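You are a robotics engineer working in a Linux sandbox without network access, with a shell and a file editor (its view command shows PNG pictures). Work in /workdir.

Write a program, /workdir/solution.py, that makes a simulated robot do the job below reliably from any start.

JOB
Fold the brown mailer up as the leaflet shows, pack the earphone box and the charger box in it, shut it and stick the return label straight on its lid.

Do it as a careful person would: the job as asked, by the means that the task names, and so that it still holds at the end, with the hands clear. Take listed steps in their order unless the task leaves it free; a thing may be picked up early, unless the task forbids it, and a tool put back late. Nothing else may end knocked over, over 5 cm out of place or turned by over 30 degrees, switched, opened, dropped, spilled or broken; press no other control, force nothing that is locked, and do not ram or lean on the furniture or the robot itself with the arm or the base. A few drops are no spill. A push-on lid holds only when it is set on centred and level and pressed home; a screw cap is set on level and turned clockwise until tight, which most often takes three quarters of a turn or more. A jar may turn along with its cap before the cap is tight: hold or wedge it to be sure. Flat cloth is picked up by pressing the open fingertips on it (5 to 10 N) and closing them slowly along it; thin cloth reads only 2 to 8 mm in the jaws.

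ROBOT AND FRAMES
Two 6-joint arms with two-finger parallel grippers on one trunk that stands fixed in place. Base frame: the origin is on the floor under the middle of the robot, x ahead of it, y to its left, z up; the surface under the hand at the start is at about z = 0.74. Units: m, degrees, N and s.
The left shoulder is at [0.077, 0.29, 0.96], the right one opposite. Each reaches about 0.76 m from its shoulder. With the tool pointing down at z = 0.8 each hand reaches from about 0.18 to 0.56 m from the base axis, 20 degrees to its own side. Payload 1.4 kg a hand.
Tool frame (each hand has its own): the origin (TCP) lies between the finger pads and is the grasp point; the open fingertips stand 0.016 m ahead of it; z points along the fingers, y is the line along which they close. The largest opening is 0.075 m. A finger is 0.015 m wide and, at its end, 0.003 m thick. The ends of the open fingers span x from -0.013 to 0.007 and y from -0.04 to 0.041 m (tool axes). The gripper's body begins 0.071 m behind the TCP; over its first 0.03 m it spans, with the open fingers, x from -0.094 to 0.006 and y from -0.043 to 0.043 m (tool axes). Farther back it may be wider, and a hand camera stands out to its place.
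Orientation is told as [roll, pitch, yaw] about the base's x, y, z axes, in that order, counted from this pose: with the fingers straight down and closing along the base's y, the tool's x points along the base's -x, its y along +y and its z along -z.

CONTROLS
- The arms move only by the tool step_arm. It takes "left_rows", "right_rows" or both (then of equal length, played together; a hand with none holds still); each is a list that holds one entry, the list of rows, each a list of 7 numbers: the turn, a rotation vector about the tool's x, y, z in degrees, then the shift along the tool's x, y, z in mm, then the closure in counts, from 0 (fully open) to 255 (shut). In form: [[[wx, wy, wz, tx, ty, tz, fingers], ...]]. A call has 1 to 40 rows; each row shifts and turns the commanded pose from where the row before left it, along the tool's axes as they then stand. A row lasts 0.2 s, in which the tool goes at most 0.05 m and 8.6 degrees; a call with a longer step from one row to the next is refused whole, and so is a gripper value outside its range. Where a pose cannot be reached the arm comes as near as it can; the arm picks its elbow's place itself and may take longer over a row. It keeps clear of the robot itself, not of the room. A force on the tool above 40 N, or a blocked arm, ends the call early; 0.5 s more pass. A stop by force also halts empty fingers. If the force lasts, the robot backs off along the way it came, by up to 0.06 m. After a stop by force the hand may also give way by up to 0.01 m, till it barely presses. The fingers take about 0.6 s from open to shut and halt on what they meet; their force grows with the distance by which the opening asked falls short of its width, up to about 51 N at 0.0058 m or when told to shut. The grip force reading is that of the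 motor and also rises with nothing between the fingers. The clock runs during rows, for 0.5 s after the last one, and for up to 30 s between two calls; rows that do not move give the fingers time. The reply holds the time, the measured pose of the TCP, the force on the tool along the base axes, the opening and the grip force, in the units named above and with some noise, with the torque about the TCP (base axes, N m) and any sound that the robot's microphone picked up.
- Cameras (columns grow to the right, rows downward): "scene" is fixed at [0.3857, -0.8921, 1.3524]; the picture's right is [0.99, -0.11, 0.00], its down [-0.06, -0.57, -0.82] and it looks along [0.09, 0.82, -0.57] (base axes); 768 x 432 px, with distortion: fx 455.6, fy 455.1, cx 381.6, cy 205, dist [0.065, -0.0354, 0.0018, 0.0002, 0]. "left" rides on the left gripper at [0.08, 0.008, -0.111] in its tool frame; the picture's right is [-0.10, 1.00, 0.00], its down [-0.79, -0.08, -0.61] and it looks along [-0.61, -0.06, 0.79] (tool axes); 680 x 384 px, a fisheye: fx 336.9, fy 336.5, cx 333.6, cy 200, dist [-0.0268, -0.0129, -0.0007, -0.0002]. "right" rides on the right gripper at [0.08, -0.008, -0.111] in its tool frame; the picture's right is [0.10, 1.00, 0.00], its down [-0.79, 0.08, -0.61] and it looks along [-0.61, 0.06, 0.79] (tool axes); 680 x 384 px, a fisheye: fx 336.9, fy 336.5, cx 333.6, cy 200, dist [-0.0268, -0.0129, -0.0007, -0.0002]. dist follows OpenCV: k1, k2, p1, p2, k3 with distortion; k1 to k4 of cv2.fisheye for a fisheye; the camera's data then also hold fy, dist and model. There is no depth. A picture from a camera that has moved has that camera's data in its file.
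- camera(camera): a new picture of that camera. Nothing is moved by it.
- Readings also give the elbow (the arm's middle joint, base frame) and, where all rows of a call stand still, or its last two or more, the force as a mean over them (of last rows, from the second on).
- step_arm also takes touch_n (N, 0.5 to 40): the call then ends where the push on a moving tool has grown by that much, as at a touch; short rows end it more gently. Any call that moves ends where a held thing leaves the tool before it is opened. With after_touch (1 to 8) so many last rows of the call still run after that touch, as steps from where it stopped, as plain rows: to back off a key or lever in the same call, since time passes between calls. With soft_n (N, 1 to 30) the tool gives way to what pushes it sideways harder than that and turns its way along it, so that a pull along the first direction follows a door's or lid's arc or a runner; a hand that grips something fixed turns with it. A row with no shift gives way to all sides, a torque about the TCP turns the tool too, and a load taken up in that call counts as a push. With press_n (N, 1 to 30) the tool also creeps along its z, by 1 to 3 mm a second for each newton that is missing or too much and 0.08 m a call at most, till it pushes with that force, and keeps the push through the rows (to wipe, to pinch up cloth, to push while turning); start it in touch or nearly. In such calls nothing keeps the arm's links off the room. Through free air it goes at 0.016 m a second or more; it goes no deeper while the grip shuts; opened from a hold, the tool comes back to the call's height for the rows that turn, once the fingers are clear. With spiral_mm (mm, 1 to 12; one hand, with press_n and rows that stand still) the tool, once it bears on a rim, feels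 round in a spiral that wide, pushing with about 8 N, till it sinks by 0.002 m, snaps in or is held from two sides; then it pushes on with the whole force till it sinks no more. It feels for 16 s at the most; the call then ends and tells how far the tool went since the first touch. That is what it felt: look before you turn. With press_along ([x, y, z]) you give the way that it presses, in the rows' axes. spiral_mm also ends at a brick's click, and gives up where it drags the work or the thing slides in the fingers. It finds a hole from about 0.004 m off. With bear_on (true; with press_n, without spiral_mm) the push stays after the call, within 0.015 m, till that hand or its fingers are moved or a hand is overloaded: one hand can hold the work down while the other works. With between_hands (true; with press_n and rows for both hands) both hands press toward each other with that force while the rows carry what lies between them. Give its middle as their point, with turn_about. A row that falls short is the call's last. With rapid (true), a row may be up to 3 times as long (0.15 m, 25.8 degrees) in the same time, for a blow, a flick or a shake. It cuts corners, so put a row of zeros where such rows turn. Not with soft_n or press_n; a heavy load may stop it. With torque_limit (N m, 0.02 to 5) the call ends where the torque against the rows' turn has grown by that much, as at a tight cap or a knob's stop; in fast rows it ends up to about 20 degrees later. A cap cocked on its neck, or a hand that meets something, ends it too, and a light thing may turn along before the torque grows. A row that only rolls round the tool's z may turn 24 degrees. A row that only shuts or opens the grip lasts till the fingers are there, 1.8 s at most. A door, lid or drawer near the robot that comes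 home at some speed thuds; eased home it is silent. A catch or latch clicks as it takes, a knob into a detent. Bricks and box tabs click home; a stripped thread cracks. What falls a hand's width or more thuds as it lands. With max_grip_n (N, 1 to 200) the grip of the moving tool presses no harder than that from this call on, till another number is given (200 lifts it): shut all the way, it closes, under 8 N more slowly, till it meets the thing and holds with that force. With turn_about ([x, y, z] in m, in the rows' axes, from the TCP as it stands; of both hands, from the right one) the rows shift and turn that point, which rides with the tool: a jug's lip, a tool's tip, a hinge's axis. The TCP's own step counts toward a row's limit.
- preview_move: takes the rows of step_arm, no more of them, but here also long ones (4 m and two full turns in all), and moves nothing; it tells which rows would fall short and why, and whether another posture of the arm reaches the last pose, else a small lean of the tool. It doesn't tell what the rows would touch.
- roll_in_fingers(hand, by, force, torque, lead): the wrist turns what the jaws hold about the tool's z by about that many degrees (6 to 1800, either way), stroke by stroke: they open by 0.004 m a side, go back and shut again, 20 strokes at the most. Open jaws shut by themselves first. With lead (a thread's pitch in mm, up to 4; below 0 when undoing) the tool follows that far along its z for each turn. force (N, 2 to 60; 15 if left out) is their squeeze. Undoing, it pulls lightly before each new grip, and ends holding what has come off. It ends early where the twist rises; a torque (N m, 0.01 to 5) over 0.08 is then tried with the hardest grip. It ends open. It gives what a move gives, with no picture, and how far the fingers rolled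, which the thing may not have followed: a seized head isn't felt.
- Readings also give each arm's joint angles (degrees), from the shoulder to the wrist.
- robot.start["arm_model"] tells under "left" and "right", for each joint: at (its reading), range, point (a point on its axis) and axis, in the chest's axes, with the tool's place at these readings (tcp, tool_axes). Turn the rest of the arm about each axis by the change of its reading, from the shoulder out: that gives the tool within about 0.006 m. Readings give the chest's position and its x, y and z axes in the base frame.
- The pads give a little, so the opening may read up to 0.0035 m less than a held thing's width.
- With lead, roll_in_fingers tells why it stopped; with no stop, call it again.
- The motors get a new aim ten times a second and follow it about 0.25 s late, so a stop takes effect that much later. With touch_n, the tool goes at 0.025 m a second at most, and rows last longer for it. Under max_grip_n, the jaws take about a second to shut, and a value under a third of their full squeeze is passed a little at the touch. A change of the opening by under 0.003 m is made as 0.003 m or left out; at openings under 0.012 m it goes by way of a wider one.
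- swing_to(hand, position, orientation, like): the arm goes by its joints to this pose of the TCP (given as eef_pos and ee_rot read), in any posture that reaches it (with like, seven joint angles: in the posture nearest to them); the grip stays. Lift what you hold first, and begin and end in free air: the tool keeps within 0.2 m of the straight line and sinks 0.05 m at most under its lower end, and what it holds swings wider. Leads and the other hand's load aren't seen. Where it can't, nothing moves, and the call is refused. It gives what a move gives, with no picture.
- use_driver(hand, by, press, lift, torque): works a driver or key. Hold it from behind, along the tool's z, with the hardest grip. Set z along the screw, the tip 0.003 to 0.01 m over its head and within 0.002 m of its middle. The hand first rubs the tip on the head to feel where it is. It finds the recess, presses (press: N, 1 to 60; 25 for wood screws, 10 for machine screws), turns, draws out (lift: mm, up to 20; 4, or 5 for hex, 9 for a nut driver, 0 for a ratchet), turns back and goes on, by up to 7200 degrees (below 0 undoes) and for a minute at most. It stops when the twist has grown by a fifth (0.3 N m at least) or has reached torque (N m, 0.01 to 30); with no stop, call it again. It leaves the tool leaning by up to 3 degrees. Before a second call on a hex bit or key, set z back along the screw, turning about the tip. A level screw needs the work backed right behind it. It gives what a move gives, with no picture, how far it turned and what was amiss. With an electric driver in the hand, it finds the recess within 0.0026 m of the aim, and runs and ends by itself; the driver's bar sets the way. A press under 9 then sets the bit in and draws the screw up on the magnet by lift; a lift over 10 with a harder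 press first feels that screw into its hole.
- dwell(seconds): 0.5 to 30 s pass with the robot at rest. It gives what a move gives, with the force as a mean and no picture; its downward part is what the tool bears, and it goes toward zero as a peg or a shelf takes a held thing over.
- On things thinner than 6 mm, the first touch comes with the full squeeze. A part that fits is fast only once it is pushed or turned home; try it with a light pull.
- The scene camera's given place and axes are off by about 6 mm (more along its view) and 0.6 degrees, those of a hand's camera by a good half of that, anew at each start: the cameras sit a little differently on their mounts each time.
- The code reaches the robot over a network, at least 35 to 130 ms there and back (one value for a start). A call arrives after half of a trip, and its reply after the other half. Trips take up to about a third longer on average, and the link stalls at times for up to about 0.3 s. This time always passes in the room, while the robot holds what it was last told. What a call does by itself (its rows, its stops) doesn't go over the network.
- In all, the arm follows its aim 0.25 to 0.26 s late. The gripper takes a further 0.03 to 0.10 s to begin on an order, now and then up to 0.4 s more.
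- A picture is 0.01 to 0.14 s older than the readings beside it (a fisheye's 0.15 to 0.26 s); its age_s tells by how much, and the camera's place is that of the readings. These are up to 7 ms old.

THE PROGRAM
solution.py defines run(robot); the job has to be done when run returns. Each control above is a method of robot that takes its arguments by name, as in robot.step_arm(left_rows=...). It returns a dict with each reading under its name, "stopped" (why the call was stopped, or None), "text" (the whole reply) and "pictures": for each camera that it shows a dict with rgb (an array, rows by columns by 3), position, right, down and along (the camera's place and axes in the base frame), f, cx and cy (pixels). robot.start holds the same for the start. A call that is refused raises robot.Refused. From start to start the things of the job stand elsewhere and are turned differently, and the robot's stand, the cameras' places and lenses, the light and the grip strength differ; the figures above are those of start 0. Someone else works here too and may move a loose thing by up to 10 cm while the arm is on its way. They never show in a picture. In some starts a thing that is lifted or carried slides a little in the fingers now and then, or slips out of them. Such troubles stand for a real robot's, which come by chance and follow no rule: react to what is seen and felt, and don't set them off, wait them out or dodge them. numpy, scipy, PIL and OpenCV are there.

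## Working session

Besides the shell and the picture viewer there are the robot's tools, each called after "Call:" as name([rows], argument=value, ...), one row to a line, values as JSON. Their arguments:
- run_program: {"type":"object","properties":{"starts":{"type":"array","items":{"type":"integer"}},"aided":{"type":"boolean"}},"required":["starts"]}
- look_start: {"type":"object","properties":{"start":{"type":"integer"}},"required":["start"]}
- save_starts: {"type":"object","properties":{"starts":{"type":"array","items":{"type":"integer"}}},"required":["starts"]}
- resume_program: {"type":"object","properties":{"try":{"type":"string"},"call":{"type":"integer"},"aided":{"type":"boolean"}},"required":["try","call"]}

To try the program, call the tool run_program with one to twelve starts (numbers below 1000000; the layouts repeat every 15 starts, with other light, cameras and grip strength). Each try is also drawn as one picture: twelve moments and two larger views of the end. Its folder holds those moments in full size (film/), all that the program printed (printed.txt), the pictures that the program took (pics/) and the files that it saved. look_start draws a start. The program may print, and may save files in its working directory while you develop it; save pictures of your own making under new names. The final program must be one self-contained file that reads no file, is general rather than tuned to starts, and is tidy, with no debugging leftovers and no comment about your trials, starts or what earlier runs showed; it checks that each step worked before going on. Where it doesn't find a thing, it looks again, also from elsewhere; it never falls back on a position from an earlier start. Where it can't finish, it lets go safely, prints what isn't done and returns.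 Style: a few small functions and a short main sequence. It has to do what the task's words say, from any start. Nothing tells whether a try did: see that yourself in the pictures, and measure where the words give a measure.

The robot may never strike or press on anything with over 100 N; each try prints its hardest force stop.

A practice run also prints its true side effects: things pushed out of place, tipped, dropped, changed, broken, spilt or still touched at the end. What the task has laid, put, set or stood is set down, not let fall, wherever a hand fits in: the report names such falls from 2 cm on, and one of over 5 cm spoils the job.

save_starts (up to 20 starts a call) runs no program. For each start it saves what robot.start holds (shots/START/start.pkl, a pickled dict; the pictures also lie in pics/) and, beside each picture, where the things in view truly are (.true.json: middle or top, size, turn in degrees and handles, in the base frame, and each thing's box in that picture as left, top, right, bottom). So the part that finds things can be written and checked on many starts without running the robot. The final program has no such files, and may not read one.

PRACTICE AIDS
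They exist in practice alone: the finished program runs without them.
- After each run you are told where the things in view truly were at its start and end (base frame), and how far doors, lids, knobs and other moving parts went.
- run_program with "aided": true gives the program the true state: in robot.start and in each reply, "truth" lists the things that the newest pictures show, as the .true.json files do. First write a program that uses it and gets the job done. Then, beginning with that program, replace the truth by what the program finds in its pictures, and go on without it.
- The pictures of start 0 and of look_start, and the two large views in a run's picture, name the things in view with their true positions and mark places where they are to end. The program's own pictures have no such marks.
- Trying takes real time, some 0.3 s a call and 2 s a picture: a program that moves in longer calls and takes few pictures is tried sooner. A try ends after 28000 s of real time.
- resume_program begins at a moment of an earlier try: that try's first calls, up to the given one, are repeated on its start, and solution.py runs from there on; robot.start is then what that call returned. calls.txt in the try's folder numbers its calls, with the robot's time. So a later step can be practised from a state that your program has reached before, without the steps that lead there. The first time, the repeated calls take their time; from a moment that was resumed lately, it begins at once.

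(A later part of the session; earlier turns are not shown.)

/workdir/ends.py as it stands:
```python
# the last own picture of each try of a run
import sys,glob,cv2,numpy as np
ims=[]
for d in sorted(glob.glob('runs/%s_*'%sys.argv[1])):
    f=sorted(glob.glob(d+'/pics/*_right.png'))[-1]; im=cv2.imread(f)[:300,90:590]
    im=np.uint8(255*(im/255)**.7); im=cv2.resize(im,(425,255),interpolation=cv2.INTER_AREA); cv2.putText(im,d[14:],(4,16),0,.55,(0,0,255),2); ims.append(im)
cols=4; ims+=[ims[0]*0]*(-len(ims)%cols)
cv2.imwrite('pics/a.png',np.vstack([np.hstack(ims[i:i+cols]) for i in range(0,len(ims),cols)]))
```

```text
truly, at the end (base frame, m): brown mailer middle [0.362, -0.035, 0.741], turned -93.0 degrees; return label middle [0.358, -0.059, 0.808], turned -92.0 degrees; brown mailer right wall top middle [0.358, -0.125, 0.809], turned to 80.6 degrees (shut 90.0, open 0.0); brown mailer right outer wall middle [0.358, -0.129, 0.775], turned to 89.7 degrees (shut 90.0, open 0.0); brown mailer right lid wing middle [0.36, -0.112, 0.782], turned to 103.1 degrees (shut 90.0, open 0.0); green day flag middle [0.532, 0.393, 0.77], turned -90.0 degrees; label feeder middle [0.529, 0.207, 0.777], turned -73.0 degrees; orange day flag middle [0.532, 0.455, 0.77], turned -90.0 degrees; brown mailer left wall top middle [0.366, 0.055, 0.809], turned to 83.2 degrees (shut 90.0, open 0.0); brown mailer left outer wall middle [0.366, 0.058, 0.775], turned to 89.6 degrees (shut 90.0, open 0.0); brown mailer lid middle [0.362, -0.035, 0.806], turned to 91.5 degrees (shut 90.0, open 0.0); brown mailer left inner wall middle [0.366, 0.051, 0.776], turned to 96.1 degrees (shut 90.0, open 0.0); brown mailer left lid wing middle [0.367, 0.043, 0.782], turned to 99.3 degrees (shut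 90.0, open 0.0); purple day flag middle [0.532, 0.517, 0.77], turned -90.0 degrees; brown mailer front wall middle [0.305, -0.033, 0.775], turned to 89.4 degrees (shut 90.0, open 0.0); brown mailer tuck flap middle [0.308, -0.033, 0.774], turned to 88.2 degrees (shut 90.0, open 0.0)
truly, parts that move: brown mailer back wall turns from 90 (shut) to 0 (open) degrees: -0 at the start, -0 to 146.1 on the way, 91 at the end; brown mailer left outer wall turns from 90 (shut) to 0 (open) degrees: -0 at the start, -0.1 to 90.4 on the way, 89.6 at the end; brown mailer left back ear turns from 90 (shut) to 0 (open) degrees: 0 at the start, -19.1 to 171.8 on the way, 89.5 at the end; brown mailer left wall top turns from 90 (shut) to 0 (open) degrees: 0 at the start, -0.5 to 99.1 on the way, 83.2 at the end; brown mailer front wall turns from 90 (shut) to 0 (open) degrees: 0 at the start, 0 to 159.8 on the way, 89.4 at the end; brown mailer left front ear turns from 90 (shut) to 0 (open) degrees: -0 at the start, -63 to 163.2 on the way, 89.5 at the end; brown mailer left lid wing turns from 90 (shut) to 0 (open) degrees: 0 at the start, -1.7 to 172 on the way, 99.3 at the end; brown mailer lid turns from 90 (shut) to 0 (open) degrees: -0 at the start, -4.4 to 91.5 on the way, 91.5 at the end

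start 1049: the program ran to its end; ended at 578 s after 370 calls; force stops 0; side effects: none; picture: runs/092_start1049/film.png
truly, at the start (base frame, m): brown mailer middle [0.425, -0.273, 0.741], turned -68.0 degrees; earphone box middle [0.393, 0.068, 0.749], turned 163.0 degrees; brown mailer inside top [0.429, -0.272, 0.743], turned -68.0 degrees; charger box middle [0.495, 0.078, 0.75], turned 115.0 degrees; return label middle [0.678, 0.036, 0.815], turned -88.0 degrees; brown mailer front wall middle [0.342, -0.307, 0.741], turned to 0.0 degrees (shut 90.0, open 0.0); brown mailer left front ear middle [0.299, -0.201, 0.741], turned to -0.0 degrees (shut 90.0, open 0.0); brown mailer left outer wall middle [0.377, -0.156, 0.741], turned to -0.0 degrees (shut 90.0, open 0.0); brown mailer right front ear middle [0.387, -0.413, 0.741], turned to -0.0 degrees (shut 90.0, open 0.0); brown mailer left wall top middle [0.363, -0.122, 0.741], turned to 0.0 degrees (shut 90.0, open 0.0); brown mailer back wall middle [0.508, -0.239, 0.741], turned to -0.0 degrees (shut 90.0, open 0.0); brown mailer right outer wall middle [0.474, -0.39, 0.741], turned to -0.0 degrees (shut 90.0, open 0.0); brown mailer left inner wall middle [0.349, -0.088, 0.741], turned to 0.0 degrees (shut 90.0, open 0.0); brown mailer left back ear middle [0.463, -0.133, 0.741], turned to 0.0 degrees (shut 90.0, open 0.0); brown mailer right wall top middle [0.488, -0.425, 0.741], turned to 0.0 degrees (shut 90.0, open 0.0); brown mailer right back ear middle [0.551, -0.346, 0.741], turned to 0.0 degrees (shut 90.0, open 0.0)
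truly, at the end (base frame, m): brown mailer middle [0.329, -0.218, 0.741], turned -94.0 degrees; earphone box middle [0.606, 0.152, 0.749], turned -180.0 degrees; brown mailer inside top [0.332, -0.219, 0.743], turned -94.0 degrees; charger box middle [0.526, 0.113, 0.75], turned 123.0 degrees; return label middle [0.678, 0.036, 0.815], turned -88.0 degrees; brown mailer right lid wing middle [0.379, -0.329, 0.863], turned to -0.3 degrees (shut 90.0, open 0.0); brown mailer right wall top middle [0.32, -0.353, 0.797], turned to 52.7 degrees (shut 90.0, open 0.0); brown mailer right inner wall middle [0.322, -0.32, 0.808], turned to 63.2 degrees (shut 90.0, open 0.0); brown mailer right outer wall middle [0.321, -0.333, 0.768], turned to 51.0 degrees (shut 90.0, open 0.0); brown mailer right back ear middle [0.354, -0.311, 0.774], turned to 88.7 degrees (shut 90.0, open 0.0); brown mailer right front ear middle [0.291, -0.307, 0.774], turned to 88.4 degrees (shut 90.0, open 0.0); brown mailer tuck flap middle [0.387, -0.222, 0.948], turned to -0.0 degrees (shut 90.0, open 0.0); brown mailer lid middle [0.386, -0.222, 0.863], turned to -0.3 degrees (shut 90.0, open 0.0); brown mailer back wall middle [0.385, -0.222, 0.775], turned to 89.8 degrees (shut 90.0, open 0.0); brown mailer front wall middle [0.271, -0.215, 0.775], turned to 88.5 degrees (shut 90.0, open 0.0); brown mailer left lid wing middle [0.393, -0.116, 0.863], turned to -1.0 degrees (shut 90.0, open 0.0)
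truly, parts that move: brown mailer front wall turns from 90 (shut) to 0 (open) degrees: 0 at the start, 0 to 157.6 on the way, 88.5 at the end; brown mailer left front ear turns from 90 (shut) to 0 (open) degrees: -0 at the start, -56.1 to 164.1 on the way, 89.5 at the end; brown mailer left outer wall turns from 90 (shut) to 0 (open) degrees: -0 at the start, -0.6 to 90.4 on the way, 89.6 at the end; brown mailer right front ear turns from 90 (shut) to 0 (open) degrees: -0 at the start, -56.1 to 172 on the way, 88.4 at the end; brown mailer left wall top turns from 90 (shut) to 0 (open) degrees: 0 at the start, -0.6 to 99.1 on the way, 82 at the end; brown mailer back wall turns from 90 (shut) to 0 (open) degrees: -0 at the start, -0 to 145.7 on the way, 89.8 at the end; brown mailer right outer wall turns from 90 (shut) to 0 (open) degrees: -0 at the start, -0.1 to 90.4 on the way, 51 at the end; brown mailer left inner wall turns from 90 (shut) to 0 (open) degrees: 0 at the start, 0 to 99.6 on the way, 97.4 at the end
Stopped, as a place is out of reach. Not done: fold the right side, bring the mailer round, pack the earphone box, pack the charger box, fold the flap, fold the wings, shut the lid, take the label, stick the label on, smooth the label

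start 1050: the program ran to its end; ended at 792 s after 534 calls; force stops 0; side effects: none; picture: runs/092_start1050/film.png
truly, at the start (base frame, m): brown mailer middle [0.408, -0.189, 0.741], turned -163.0 degrees; earphone box middle [0.379, 0.149, 0.749], turned -128.0 degrees; brown mailer inside top [0.41, -0.192, 0.743], turned -163.0 degrees; charger box middle [0.389, 0.008, 0.75], turned 146.0 degrees; return label middle [0.587, 0.131, 0.815], turned -89.0 degrees; brown mailer right outer wall middle [0.287, -0.226, 0.741], turned to -0.0 degrees (shut 90.0, open 0.0); brown mailer right front ear middle [0.273, -0.137, 0.741], turned to -0.0 degrees (shut 90.0, open 0.0); brown mailer right wall top middle [0.252, -0.236, 0.741], turned to -0.0 degrees (shut 90.0, open 0.0); brown mailer front wall middle [0.382, -0.103, 0.741], turned to 0.0 degrees (shut 90.0, open 0.0); brown mailer right back ear middle [0.324, -0.307, 0.741], turned to 0.0 degrees (shut 90.0, open 0.0); brown mailer back wall middle [0.435, -0.275, 0.741], turned to -0.0 degrees (shut 90.0, open 0.0); brown mailer right inner wall middle [0.217, -0.247, 0.741], turned to -0.0 degrees (shut 90.0, open 0.0); brown mailer right lid wing middle [0.358, -0.39, 0.741], turned to 0.0 degrees (shut 90.0, open 0.0); brown mailer left outer wall middle [0.53, -0.152, 0.741], turned to -0.0 degrees (shut 90.0, open 0.0); brown mailer lid middle [0.46, -0.359, 0.741], turned to -0.0 degrees (shut 90.0, open 0.0); brown mailer left front ear middle [0.493, -0.07, 0.741], turned to -0.0 degrees (shut 90.0, open 0.0)
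truly, at the end (base frame, m): brown mailer middle [0.386, -0.07, 0.741], turned -104.0 degrees; return label middle [0.383, -0.094, 0.808], turned -104.0 degrees; brown mailer right wall top middle [0.364, -0.157, 0.809], turned to 81.5 degrees (shut 90.0, open 0.0); brown mailer right outer wall middle [0.363, -0.161, 0.775], turned to 89.6 degrees (shut 90.0, open 0.0); brown mailer right lid wing middle [0.368, -0.144, 0.782], turned to 103.1 degrees (shut 90.0, open 0.0); brown mailer lid middle [0.386, -0.07, 0.806], turned to 91.4 degrees (shut 90.0, open 0.0); brown mailer back wall middle [0.44, -0.084, 0.775], turned to 91.0 degrees (shut 90.0, open 0.0); brown mailer front wall middle [0.33, -0.056, 0.775], turned to 89.4 degrees (shut 90.0, open 0.0); brown mailer tuck flap middle [0.333, -0.057, 0.774], turned to 88.2 degrees (shut 90.0, open 0.0); brown mailer left wall top middle [0.407, 0.017, 0.809], turned to 81.7 degrees (shut 90.0, open 0.0); brown mailer left outer wall middle [0.408, 0.021, 0.775], turned to 89.6 degrees (shut 90.0, open 0.0); orange day flag middle [0.632, 0.355, 0.77], turned -90.0 degrees; green day flag middle [0.632, 0.293, 0.77], turned -90.0 degrees; brown mailer left inner wall middle [0.407, 0.014, 0.777], turned to 97.6 degrees (shut 90.0, open 0.0); brown mailer left lid wing middle [0.406, 0.005, 0.782], turned to 99.7 degrees (shut 90.0, open 0.0); purple day flag middle [0.632, 0.417, 0.77], turned -90.0 degrees
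truly, parts that move: brown mailer right outer wall turns from 90 (shut) to 0 (open) degrees: -0 at the start, -0.1 to 90.4 on the way, 89.6 at the end; brown mailer right front ear turns from 90 (shut) to 0 (open) degrees: -0 at the start, -67.6 to 171.6 on the way, 89.5 at the end; brown mailer right wall top turns from 90 (shut) to 0 (open) degrees: -0 at the start, -0.1 to 99.5 on the way, 81.5 at the end; brown mailer front wall turns from 90 (shut) to 0 (open) degrees: 0 at the start, 0 to 161.3 on the way, 89.4 at the end; brown mailer right back ear turns from 90 (shut) to 0 (open) degrees: 0 at the start, -18.9 to 171.8 on the way, 89.5 at the end; brown mailer back wall turns from 90 (shut) to 0 (open) degrees: -0 at the start, -0.1 to 146 on the way, 91 at the end; brown mailer right inner wall turns from 90 (shut) to 0 (open) degrees: -0 at the start, -0 to 110 on the way, 97.8 at the end; brown mailer right lid wing turns from 90 (shut) to 0 (open) degrees: 0 at the start, 0 to 172 on the way, 103.1 at the end

start 1051: the program ran to its end; ended at 747 s after 507 calls; force stops 0; side effects: none; picture: runs/092_start1051/film.png
truly, at the start (base frame, m): brown mailer middle [0.421, -0.155, 0.741], turned -119.0 degrees; earphone box middle [0.441, 0.123, 0.749], turned 139.0 degrees; brown mailer inside top [0.424, -0.157, 0.743], turned -119.0 degrees; charger box middle [0.536, 0.212, 0.75], turned 85.0 degrees; return label middle [0.625, 0.112, 0.815], turned -64.0 degrees; brown mailer right front ear middle [0.288, -0.213, 0.741], turned to -0.0 degrees (shut 90.0, open 0.0); brown mailer right outer wall middle [0.359, -0.266, 0.741], turned to -0.0 degrees (shut 90.0, open 0.0); brown mailer front wall middle [0.343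, -0.112, 0.741], turned to 0.0 degrees (shut 90.0, open 0.0); brown mailer right wall top middle [0.341, -0.299, 0.741], turned to 0.0 degrees (shut 90.0, open 0.0); brown mailer right inner wall middle [0.324, -0.33, 0.741], turned to 0.0 degrees (shut 90.0, open 0.0); brown mailer right back ear middle [0.442, -0.299, 0.741], turned to 0.0 degrees (shut 90.0, open 0.0); brown mailer back wall middle [0.5, -0.199, 0.741], turned to -0.0 degrees (shut 90.0, open 0.0); brown mailer left front ear middle [0.399, -0.012, 0.741], turned to -0.0 degrees (shut 90.0, open 0.0); brown mailer left outer wall middle [0.483, -0.044, 0.741], turned to -0.0 degrees (shut 90.0, open 0.0); brown mailer left back ear middle [0.554, -0.098, 0.741], turned to 0.0 degrees (shut 90.0, open 0.0); brown mailer right lid wing middle [0.525, -0.336, 0.741], turned to 0.0 degrees (shut 90.0, open 0.0)
truly, at the end (base frame, m): brown mailer middle [0.403, -0.086, 0.741], turned -104.0 degrees; earphone box middle [0.399, -0.114, 0.752], turned 166.0 degrees; return label middle [0.401, -0.105, 0.808], turned -103.0 degrees; brown mailer right wall top middle [0.382, -0.173, 0.809], turned to 81.0 degrees (shut 90.0, open 0.0); brown mailer right outer wall middle [0.381, -0.177, 0.775], turned to 89.7 degrees (shut 90.0, open 0.0); brown mailer right inner wall middle [0.383, -0.17, 0.777], turned to 98.3 degrees (shut 90.0, open 0.0); brown mailer right lid wing middle [0.387, -0.16, 0.782], turned to 103.1 degrees (shut 90.0, open 0.0); brown mailer lid middle [0.404, -0.086, 0.806], turned to 91.5 degrees (shut 90.0, open 0.0); brown mailer front wall middle [0.348, -0.072, 0.775], turned to 89.4 degrees (shut 90.0, open 0.0); brown mailer tuck flap middle [0.351, -0.073, 0.774], turned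 to 88.2 degrees (shut 90.0, open 0.0); brown mailer back wall middle [0.458, -0.099, 0.775], turned to 91.0 degrees (shut 90.0, open 0.0); brown mailer left wall top middle [0.425, 0.002, 0.809], turned to 81.1 degrees (shut 90.0, open 0.0); brown mailer left outer wall middle [0.426, 0.005, 0.775], turned to 89.7 degrees (shut 90.0, open 0.0); brown mailer left inner wall middle [0.424, -0.002, 0.777], turned to 98.2 degrees (shut 90.0, open 0.0); brown mailer left lid wing middle [0.424, -0.01, 0.782], turned to 99.2 degrees (shut 90.0, open 0.0); green day flag middle [0.682, 0.393, 0.77], turned -90.0 degrees
truly, parts that move: brown mailer right front ear turns from 90 (shut) to 0 (open) degrees: -0 at the start, -64.2 to 172 on the way, 89.5 at the end; brown mailer right outer wall turns from 90 (shut) to 0 (open) degrees: -0 at the start, -0.1 to 90.4 on the way, 89.7 at the end; brown mailer front wall turns from 90 (shut) to 0 (open) degrees: 0 at the start, -0.1 to 160.4 on the way, 89.4 at the end; brown mailer right wall top turns from 90 (shut) to 0 (open) degrees: 0 at the start, 0 to 99.5 on the way, 81 at the end; brown mailer right inner wall turns from 90 (shut) to 0 (open) degrees: 0 at the start, 0 to 110 on the way, 98.3 at the end; brown mailer right back ear turns from 90 (shut) to 0 (open) degrees: 0 at the start, -18.5 to 172 on the way, 89.5 at the end; brown mailer back wall turns from 90 (shut) to 0 (open) degrees: -0 at the start, -0 to 145.8 on the way, 91 at the end; brown mailer left front ear turns from 90 (shut) to 0 (open) degrees: -0 at the start, -64.2 to 164.8 on the way, 89.5 at the end

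start 1052: the program ran to its end; ended at 784 s after 520 calls; force stops 0; side effects: none; picture: runs/092_start1052/film.png
truly, at the start (base frame, m): brown mailer middle [0.476, -0.173, 0.741], turned -176.0 degrees; earphone box middle [0.359, 0.197, 0.749], turned 2.0 degrees; brown mailer inside top [0.477, -0.177, 0.743], turned -176.0 degrees; charger box middle [0.368, 0.036, 0.75], turned 29.0 degrees; return label middle [0.52, 0.122, 0.815], turned -121.0 degrees; brown mailer right wall top middle [0.313, -0.185, 0.741], turned to -0.0 degrees (shut 90.0, open 0.0); brown mailer right inner wall middle [0.277, -0.187, 0.741], turned to -0.0 degrees (shut 90.0, open 0.0); brown mailer right outer wall middle [0.35, -0.182, 0.741], turned to -0.0 degrees (shut 90.0, open 0.0); brown mailer right front ear middle [0.355, -0.093, 0.741], turned to -0.0 degrees (shut 90.0, open 0.0); brown mailer right back ear middle [0.368, -0.27, 0.741], turned to 0.0 degrees (shut 90.0, open 0.0); brown mailer front wall middle [0.47, -0.083, 0.741], turned to 0.0 degrees (shut 90.0, open 0.0); label feeder middle [0.555, 0.101, 0.777], turned -121.0 degrees; brown mailer back wall middle [0.483, -0.263, 0.741], turned to -0.0 degrees (shut 90.0, open 0.0); brown mailer right lid wing middle [0.383, -0.359, 0.741], turned to 0.0 degrees (shut 90.0, open 0.0); brown mailer lid middle [0.49, -0.351, 0.741], turned to -0.0 degrees (shut 90.0, open 0.0); brown mailer left front ear middle [0.585, -0.076, 0.741], turned to -0.0 degrees (shut 90.0, open 0.0)
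truly, at the end (base frame, m): brown mailer middle [0.385, -0.04, 0.741], turned -93.0 degrees; return label middle [0.379, -0.055, 0.808], turned -93.0 degrees; brown mailer right wall top middle [0.38, -0.13, 0.809], turned to 80.6 degrees (shut 90.0, open 0.0); brown mailer right outer wall middle [0.38, -0.133, 0.775], turned to 89.7 degrees (shut 90.0, open 0.0); brown mailer right inner wall middle [0.38, -0.126, 0.777], turned to 98.7 degrees (shut 90.0, open 0.0); brown mailer right lid wing middle [0.382, -0.116, 0.782], turned to 103.1 degrees (shut 90.0, open 0.0); brown mailer left wall top middle [0.39, 0.051, 0.809], turned to 81.3 degrees (shut 90.0, open 0.0); brown mailer lid middle [0.386, -0.04, 0.806], turned to 91.4 degrees (shut 90.0, open 0.0); brown mailer left front ear middle [0.358, 0.052, 0.774], turned to 89.5 degrees (shut 90.0, open 0.0); brown mailer left outer wall middle [0.39, 0.054, 0.775], turned to 89.6 degrees (shut 90.0, open 0.0); brown mailer left inner wall middle [0.39, 0.047, 0.777], turned to 98.0 degrees (shut 90.0, open 0.0); brown mailer front wall middle [0.328, -0.036, 0.775], turned to 89.4 degrees (shut 90.0, open 0.0); brown mailer tuck flap middle [0.331, -0.037, 0.774], turned to 88.2 degrees (shut 90.0, open 0.0); brown mailer left lid wing middle [0.391, 0.038, 0.782], turned to 99.4 degrees (shut 90.0, open 0.0); brown mailer back wall middle [0.441, -0.043, 0.775], turned to 91.0 degrees (shut 90.0, open 0.0); label feeder middle [0.555, 0.101, 0.777], turned -121.0 degrees
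truly, parts that move: brown mailer right wall top turns from 90 (shut) to 0 (open) degrees: -0 at the start, -0.2 to 99.2 on the way, 80.6 at the end; brown mailer right inner wall turns from 90 (shut) to 0 (open) degrees: -0 at the start, -0 to 109.5 on the way, 98.7 at the end; brown mailer right outer wall turns from 90 (shut) to 0 (open) degrees: -0 at the start, -0.1 to 90.4 on the way, 89.7 at the end; brown mailer right front ear turns from 90 (shut) to 0 (open) degrees: -0 at the start, -66.9 to 171.8 on the way, 89.5 at the end; brown mailer right back ear turns from 90 (shut) to 0 (open) degrees: 0 at the start, -18.5 to 172 on the way, 89.5 at the end; brown mailer front wall turns from 90 (shut) to 0 (open) degrees: 0 at the start, 0 to 161.2 on the way, 89.4 at the end; brown mailer back wall turns from 90 (shut) to 0 (open) degrees: -0 at the start, -0 to 145.8 on the way, 91 at the end; brown mailer right lid wing turns from 90 (shut) to 0 (open) degrees: 0 at the start, -0.4 to 172 on the way, 103.1 at the end

start 1053: the program ran to its end; ended at 755 s after 518 calls; force stops 0; side effects: none; picture: runs/092_start1053/film.png
truly, at the start (base frame, m): brown mailer middle [0.429, -0.144, 0.741], turned -165.0 degrees; earphone box middle [0.317, 0.134, 0.749], turned 61.0 degrees; brown mailer inside top [0.43, -0.148, 0.743], turned -165.0 degrees; charger box middle [0.433, 0.066, 0.75], turned 119.0 degrees; return label middle [0.537, 0.072, 0.815], turned -86.0 degrees; brown mailer right outer wall middle [0.306, -0.177, 0.741], turned to -0.0 degrees (shut 90.0, open 0.0); brown mailer right back ear middle [0.341, -0.259, 0.741], turned to 0.0 degrees (shut 90.0, open 0.0); brown mailer right wall top middle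 [0.271, -0.186, 0.741], turned to -0.0 degrees (shut 90.0, open 0.0); brown mailer right inner wall middle [0.236, -0.195, 0.741], turned to -0.0 degrees (shut 90.0, open 0.0); brown mailer back wall middle [0.452, -0.231, 0.741], turned to -0.0 degrees (shut 90.0, open 0.0); brown mailer right front ear middle [0.295, -0.088, 0.741], turned to -0.0 degrees (shut 90.0, open 0.0); brown mailer front wall middle [0.406, -0.058, 0.741], turned to 0.0 degrees (shut 90.0, open 0.0); brown mailer right lid wing middle [0.372, -0.344, 0.741], turned to 0.0 degrees (shut 90.0, open 0.0); brown mailer lid middle [0.475, -0.317, 0.741], turned to -0.0 degrees (shut 90.0, open 0.0); brown mailer left back ear middle [0.563, -0.2, 0.741], turned to 0.0 degrees (shut 90.0, open 0.0); brown mailer left outer wall middle [0.552, -0.112, 0.741], turned to -0.0 degrees (shut 90.0, open 0.0)
truly, at the end (base frame, m): brown mailer middle [0.394, -0.052, 0.741], turned -102.0 degrees; earphone box middle [0.392, -0.078, 0.752], turned -13.0 degrees; return label middle [0.39, -0.072, 0.808], turned -101.0 degrees; brown mailer right wall top middle [0.374, -0.14, 0.809], turned to 81.3 degrees (shut 90.0, open 0.0); brown mailer right outer wall middle [0.374, -0.143, 0.775], turned to 89.6 degrees (shut 90.0, open 0.0); brown mailer right lid wing middle [0.379, -0.127, 0.782], turned to 103.2 degrees (shut 90.0, open 0.0); brown mailer lid middle [0.394, -0.052, 0.806], turned to 91.5 degrees (shut 90.0, open 0.0); brown mailer front wall middle [0.338, -0.04, 0.775], turned to 89.4 degrees (shut 90.0, open 0.0); brown mailer tuck flap middle [0.341, -0.041, 0.774], turned to 88.1 degrees (shut 90.0, open 0.0); brown mailer left wall top middle [0.413, 0.036, 0.809], turned to 82.1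 degrees (shut 90.0, open 0.0); brown mailer back wall middle [0.448, -0.064, 0.775], turned to 90.9 degrees (shut 90.0, open 0.0); brown mailer left outer wall middle [0.413, 0.039, 0.775], turned to 89.6 degrees (shut 90.0, open 0.0); brown mailer left inner wall middle [0.412, 0.032, 0.776], turned to 97.3 degrees (shut 90.0, open 0.0); brown mailer left lid wing middle [0.412, 0.024, 0.782], turned to 99.1 degrees (shut 90.0, open 0.0); green day flag middle [0.632, 0.343, 0.77], turned -90.0 degrees; orange day flag middle [0.632, 0.405, 0.77], turned -90.0 degrees
truly, parts that move: brown mailer right outer wall turns from 90 (shut) to 0 (open) degrees: -0 at the start, -0.1 to 90.4 on the way, 89.6 at the end; brown mailer right back ear turns from 90 (shut) to 0 (open) degrees: 0 at the start, -17.7 to 172 on the way, 89.5 at the end; brown mailer right wall top turns from 90 (shut) to 0 (open) degrees: -0 at the start, -0 to 98.4 on the way, 81.3 at the end; brown mailer right inner wall turns from 90 (shut) to 0 (open) degrees: -0 at the start, -0 to 109.7 on the way, 98 at the end; brown mailer back wall turns from 90 (shut) to 0 (open) degrees: -0 at the start, -0 to 145.5 on the way, 90.9 at the end; brown mailer right front ear turns from 90 (shut) to 0 (open) degrees: -0 at the start, -59.6 to 171.5 on the way, 89.5 at the end; brown mailer front wall turns from 90 (shut) to 0 (open) degrees: 0 at the start, 0 to 158.8 on the way, 89.4 at the end; brown mailer right lid wing turns from 90 (shut) to 0 (open) degrees: 0 at the start, -0.4 to 172 on the way, 103.2 at the end

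start 1055: the program ran to its end; ended at 1026 s after 658 calls; force stops 1, the hardest at 40 N; side effects: none; picture: runs/092_start1055/film.png
truly, at the start (base frame, m): brown mailer middle [0.533, -0.334, 0.741], turned 27.0 degrees; earphone box middle [0.476, 0.034, 0.749], turned 94.0 degrees; brown mailer inside top [0.532, -0.33, 0.743], turned 27.0 degrees; charger box middle [0.56, 0.105, 0.75], turned -70.0 degrees; return label middle [0.658, 0.105, 0.815], turned -112.0 degrees; brown mailer left lid wing middle [0.357, -0.224, 0.741], turned to 0.0 degrees (shut 90.0, open 0.0); brown mailer left back ear middle [0.391, -0.307, 0.741], turned to 0.0 degrees (shut 90.0, open 0.0); brown mailer lid middle [0.452, -0.175, 0.741], turned to -0.0 degrees (shut 90.0, open 0.0); brown mailer tuck flap middle [0.413, -0.099, 0.741], turned to -0.0 degrees (shut 90.0, open 0.0); brown mailer back wall middle [0.492, -0.253, 0.741], turned to -0.0 degrees (shut 90.0, open 0.0); brown mailer left wall top middle [0.388, -0.408, 0.741], turned to -0.0 degrees (shut 90.0, open 0.0); brown mailer left outer wall middle [0.42, -0.392, 0.741], turned to -0.0 degrees (shut 90.0, open 0.0); brown mailer left inner wall middle [0.355, -0.425, 0.741], turned to -0.0 degrees (shut 90.0, open 0.0); brown mailer right lid wing middle [0.547, -0.126, 0.741], turned to 0.0 degrees (shut 90.0, open 0.0); brown mailer left front ear middle [0.471, -0.465, 0.741], turned to -0.0 degrees (shut 90.0, open 0.0); brown mailer right back ear middle [0.595, -0.202, 0.741], turned to 0.0 degrees (shut 90.0, open 0.0)
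truly, at the end (base frame, m): return label middle [0.428, -0.164, 0.808], turned -106.0 degrees; brown mailer right wall top middle [0.404, -0.229, 0.809], turned to 81.0 degrees (shut 90.0, open 0.0); brown mailer right outer wall middle [0.403, -0.233, 0.775], turned to 89.7 degrees (shut 90.0, open 0.0); brown mailer right front ear middle [0.374, -0.22, 0.774], turned to 89.5 degrees (shut 90.0, open 0.0); brown mailer right inner wall middle [0.406, -0.226, 0.777], turned to 98.3 degrees (shut 90.0, open 0.0); brown mailer right lid wing middle [0.41, -0.217, 0.782], turned to 103.1 degrees (shut 90.0, open 0.0); brown mailer lid middle [0.43, -0.143, 0.806], turned to 91.4 degrees (shut 90.0, open 0.0); brown mailer front wall middle [0.376, -0.127, 0.775], turned to 89.4 degrees (shut 90.0, open 0.0); brown mailer tuck flap middle [0.378, -0.128, 0.774], turned to 88.2 degrees (shut 90.0, open 0.0); brown mailer back wall middle [0.484, -0.159, 0.775], turned to 91.0 degrees (shut 90.0, open 0.0); brown mailer left wall top middle [0.456, -0.056, 0.809], turned to 81.5 degrees (shut 90.0, open 0.0); brown mailer left inner wall middle [0.455, -0.06, 0.777], turned to 97.8 degrees (shut 90.0, open 0.0); brown mailer left outer wall middle [0.457, -0.053, 0.775], turned to 89.6 degrees (shut 90.0, open 0.0)
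truly, parts that move: brown mailer left lid wing turns from 90 (shut) to 0 (open) degrees: 0 at the start, -1.2 to 172 on the way, 99.3 at the end; brown mailer left back ear turns from 90 (shut) to 0 (open) degrees: 0 at the start, -18.1 to 172 on the way, 89.5 at the end; brown mailer lid turns from 90 (shut) to 0 (open) degrees: -0 at the start, -4.2 to 91.5 on the way, 91.4 at the end; brown mailer tuck flap turns from 90 (shut) to 0 (open) degrees: -0 at the start, -0 to 132.5 on the way, 88.2 at the end; brown mailer back wall turns from 90 (shut) to 0 (open) degrees: -0 at the start, -0 to 145.7 on the way, 91 at the end; brown mailer left wall top turns from 90 (shut) to 0 (open) degrees: -0 at the start, -0.6 to 99.4 on the way, 81.5 at the end; brown mailer left outer wall turns from 90 (shut) to 0 (open) degrees: -0 at the start, -0.8 to 90.4 on the way, 89.6 at the end; brown mailer left inner wall turns from 90 (shut) to 0 (open) degrees: -0 at the start, -0 to 105.9 on the way, 97.8 at the end
```

```bash
cd /workdir && cp solution.py old/solution_092.py && python3 ends.py 092 && cp pics/a.png pics/b.png; tail -75 runs/092_start1049/calls.txt | cut -c1-260; ls runs/092_start1049/pics | tail -20
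```

```text
296 477.4 s step_arm
297 478.6 s step_arm
298 479.4 s step_arm
299 480.2 s step_arm
300 481.0 s step_arm
301 481.8 s step_arm
302 482.6 s step_arm
303 484.4 s step_arm
304 485.8 s step_arm
305 487.5 s step_arm
306 489.5 s step_arm
307 493.6 s step_arm
308 494.5 s step_arm
309 495.5 s step_arm
310 497.5 s step_arm
311 500.1 s step_arm
312 503.4 s step_arm
313 504.2 s step_arm
314 505.0 s step_arm
315 505.8 s swing_to
316 505.9 s camera
317 507.6 s step_arm
318 508.4 s step_arm
319 508.5 s camera
320 510.6 s step_arm
321 511.8 s step_arm
322 513.0 s step_arm
323 515.2 s step_arm
324 516.0 s step_arm
325 516.9 s swing_to
326 517.0 s camera
327 520.3 s step_arm
328 521.7 s step_arm
329 523.3 s step_arm
330 524.9 s step_arm
331 526.3 s step_arm
332 527.4 s step_arm
333 528.4 s step_arm
334 529.4 s step_arm
335 530.4 s step_arm
336 531.4 s step_arm
337 532.6 s step_arm
338 533.8 s step_arm
339 534.8 s step_arm
340 535.6 s step_arm
341 536.5 s step_arm
342 537.3 s step_arm
343 538.1 s step_arm
344 538.9 s step_arm
345 539.7 s step_arm
346 540.9 s step_arm
347 542.1 s step_arm
348 544.1 s step_arm
349 548.2 s step_arm
350 549.2 s step_arm
351 550.2 s step_arm
352 552.2 s step_arm
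353 554.9 s step_arm
354 558.1 s step_arm
355 558.9 s step_arm
356 559.0 s camera
357 560.2 s step_arm
358 561.0 s step_arm
359 561.8 s step_arm
360 561.9 s camera
361 563.7 s step_arm
362 564.5 s step_arm
363 565.3 s step_arm
364 566.7 s step_arm
365 568.7 s step_arm
366 573.0 s step_arm
367 573.8 s step_arm
368 574.8 s step_arm
369 576.8 s step_arm
370 578.4 s step_arm
272_right.json
272_right.png
278_right.json
278_right.png
285_right.json
285_right.png
290_left.json
290_left.png
319_right.json
319_right.png
357_left.json
357_left.png
360_left.json
360_left.png
368_right.json
368_right.png
399_left.json
399_left.png
403_left.json
403_left.png
```

View /workdir/pics/b.png

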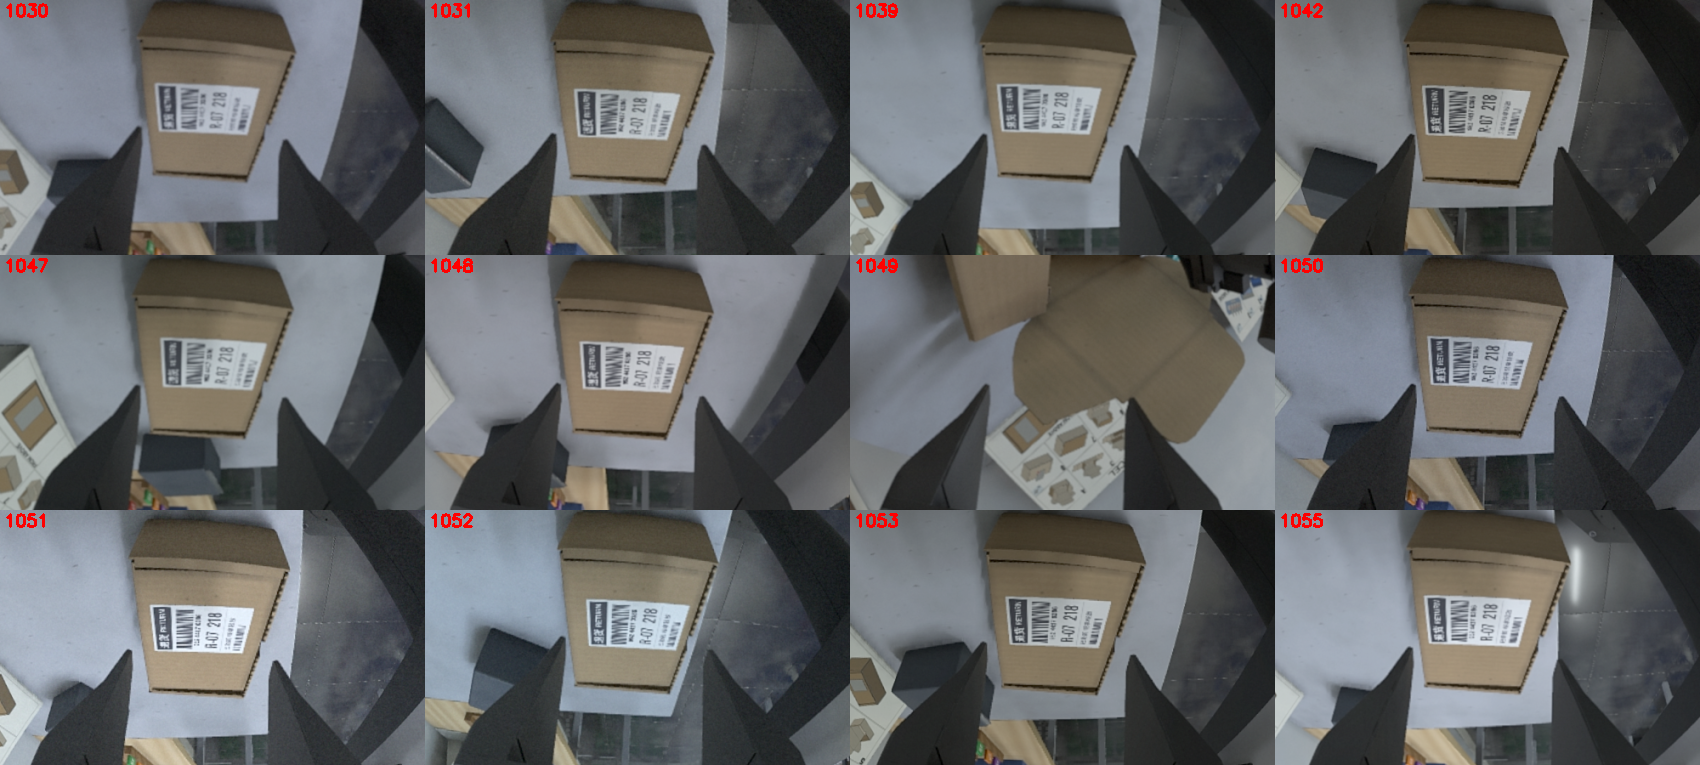

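View /workdir/runs/092_start1049/film.png

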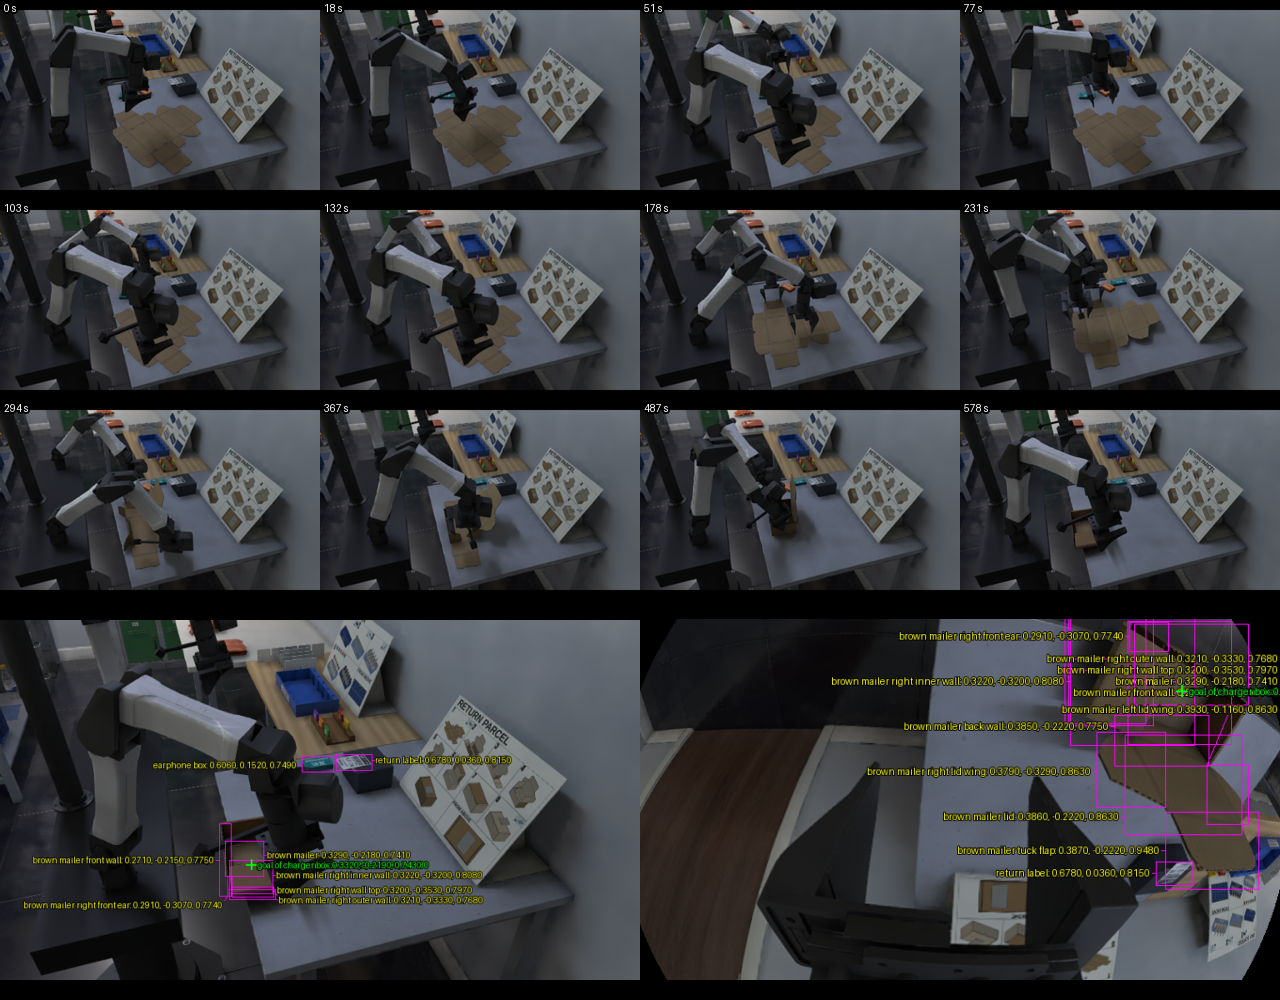

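```bash
cd /workdir && wc -l *.py && cmp solution.py old/solution_092.py && echo same && ls runs | tail -5 && ls runs/092* 
```

```text
    15 build.py
    55 clear.py
   306 core.py
   105 dev.py
    79 e1.py
     8 ed.py
     8 ends.py
  2064 final.py
    14 ikt.py
   263 job.py
    55 main.py
    72 mock.py
    72 mock2.py
   149 model.py
    17 mont.py
    12 ms.py
   815 ops.py
   384 plan.py
     8 pm.py
    35 search.py
   148 see.py
  2064 solution.py
    18 st.py
     4 stub.py
    17 t1.py
    15 t10.py
    13 t11.py
    11 t12.py
    12 t13.py
    22 t14.py
     5 t2.py
    21 t3.py
    23 t4.py
    13 t5.py
    12 t6.py
    13 t7.py
    13 t8.py
    27 t9.py
    23 top.py
    20 tt.py
  7030 total
same
092_start1050
092_start1051
092_start1052
092_start1053
092_start1055
runs/092_start1030:
calls.txt
film
film.png
pics
printed.txt
solution.py

runs/092_start1031:
calls.txt
film
film.png
pics
printed.txt
solution.py

runs/092_start1039:
calls.txt
film
film.png
pics
printed.txt
solution.py

runs/092_start1042:
calls.txt
film
film.png
pics
printed.txt
solution.py

runs/092_start1047:
calls.txt
film
film.png
pics
printed.txt
solution.py

runs/092_start1048:
calls.txt
film
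film.png
pics
printed.txt
solution.py

runs/092_start1049:
calls.txt
film
film.png
pics
printed.txt
solution.py

runs/092_start1050:
calls.txt
film
film.png
pics
printed.txt
solution.py

runs/092_start1051:
calls.txt
film
film.png
pics
printed.txt
solution.py

runs/092_start1052:
calls.txt
film
film.png
pics
printed.txt
solution.py

runs/092_start1053:
calls.txt
film
film.png
pics
printed.txt
solution.py

runs/092_start1055:
calls.txt
film
film.png
pics
printed.txt
solution.py
```

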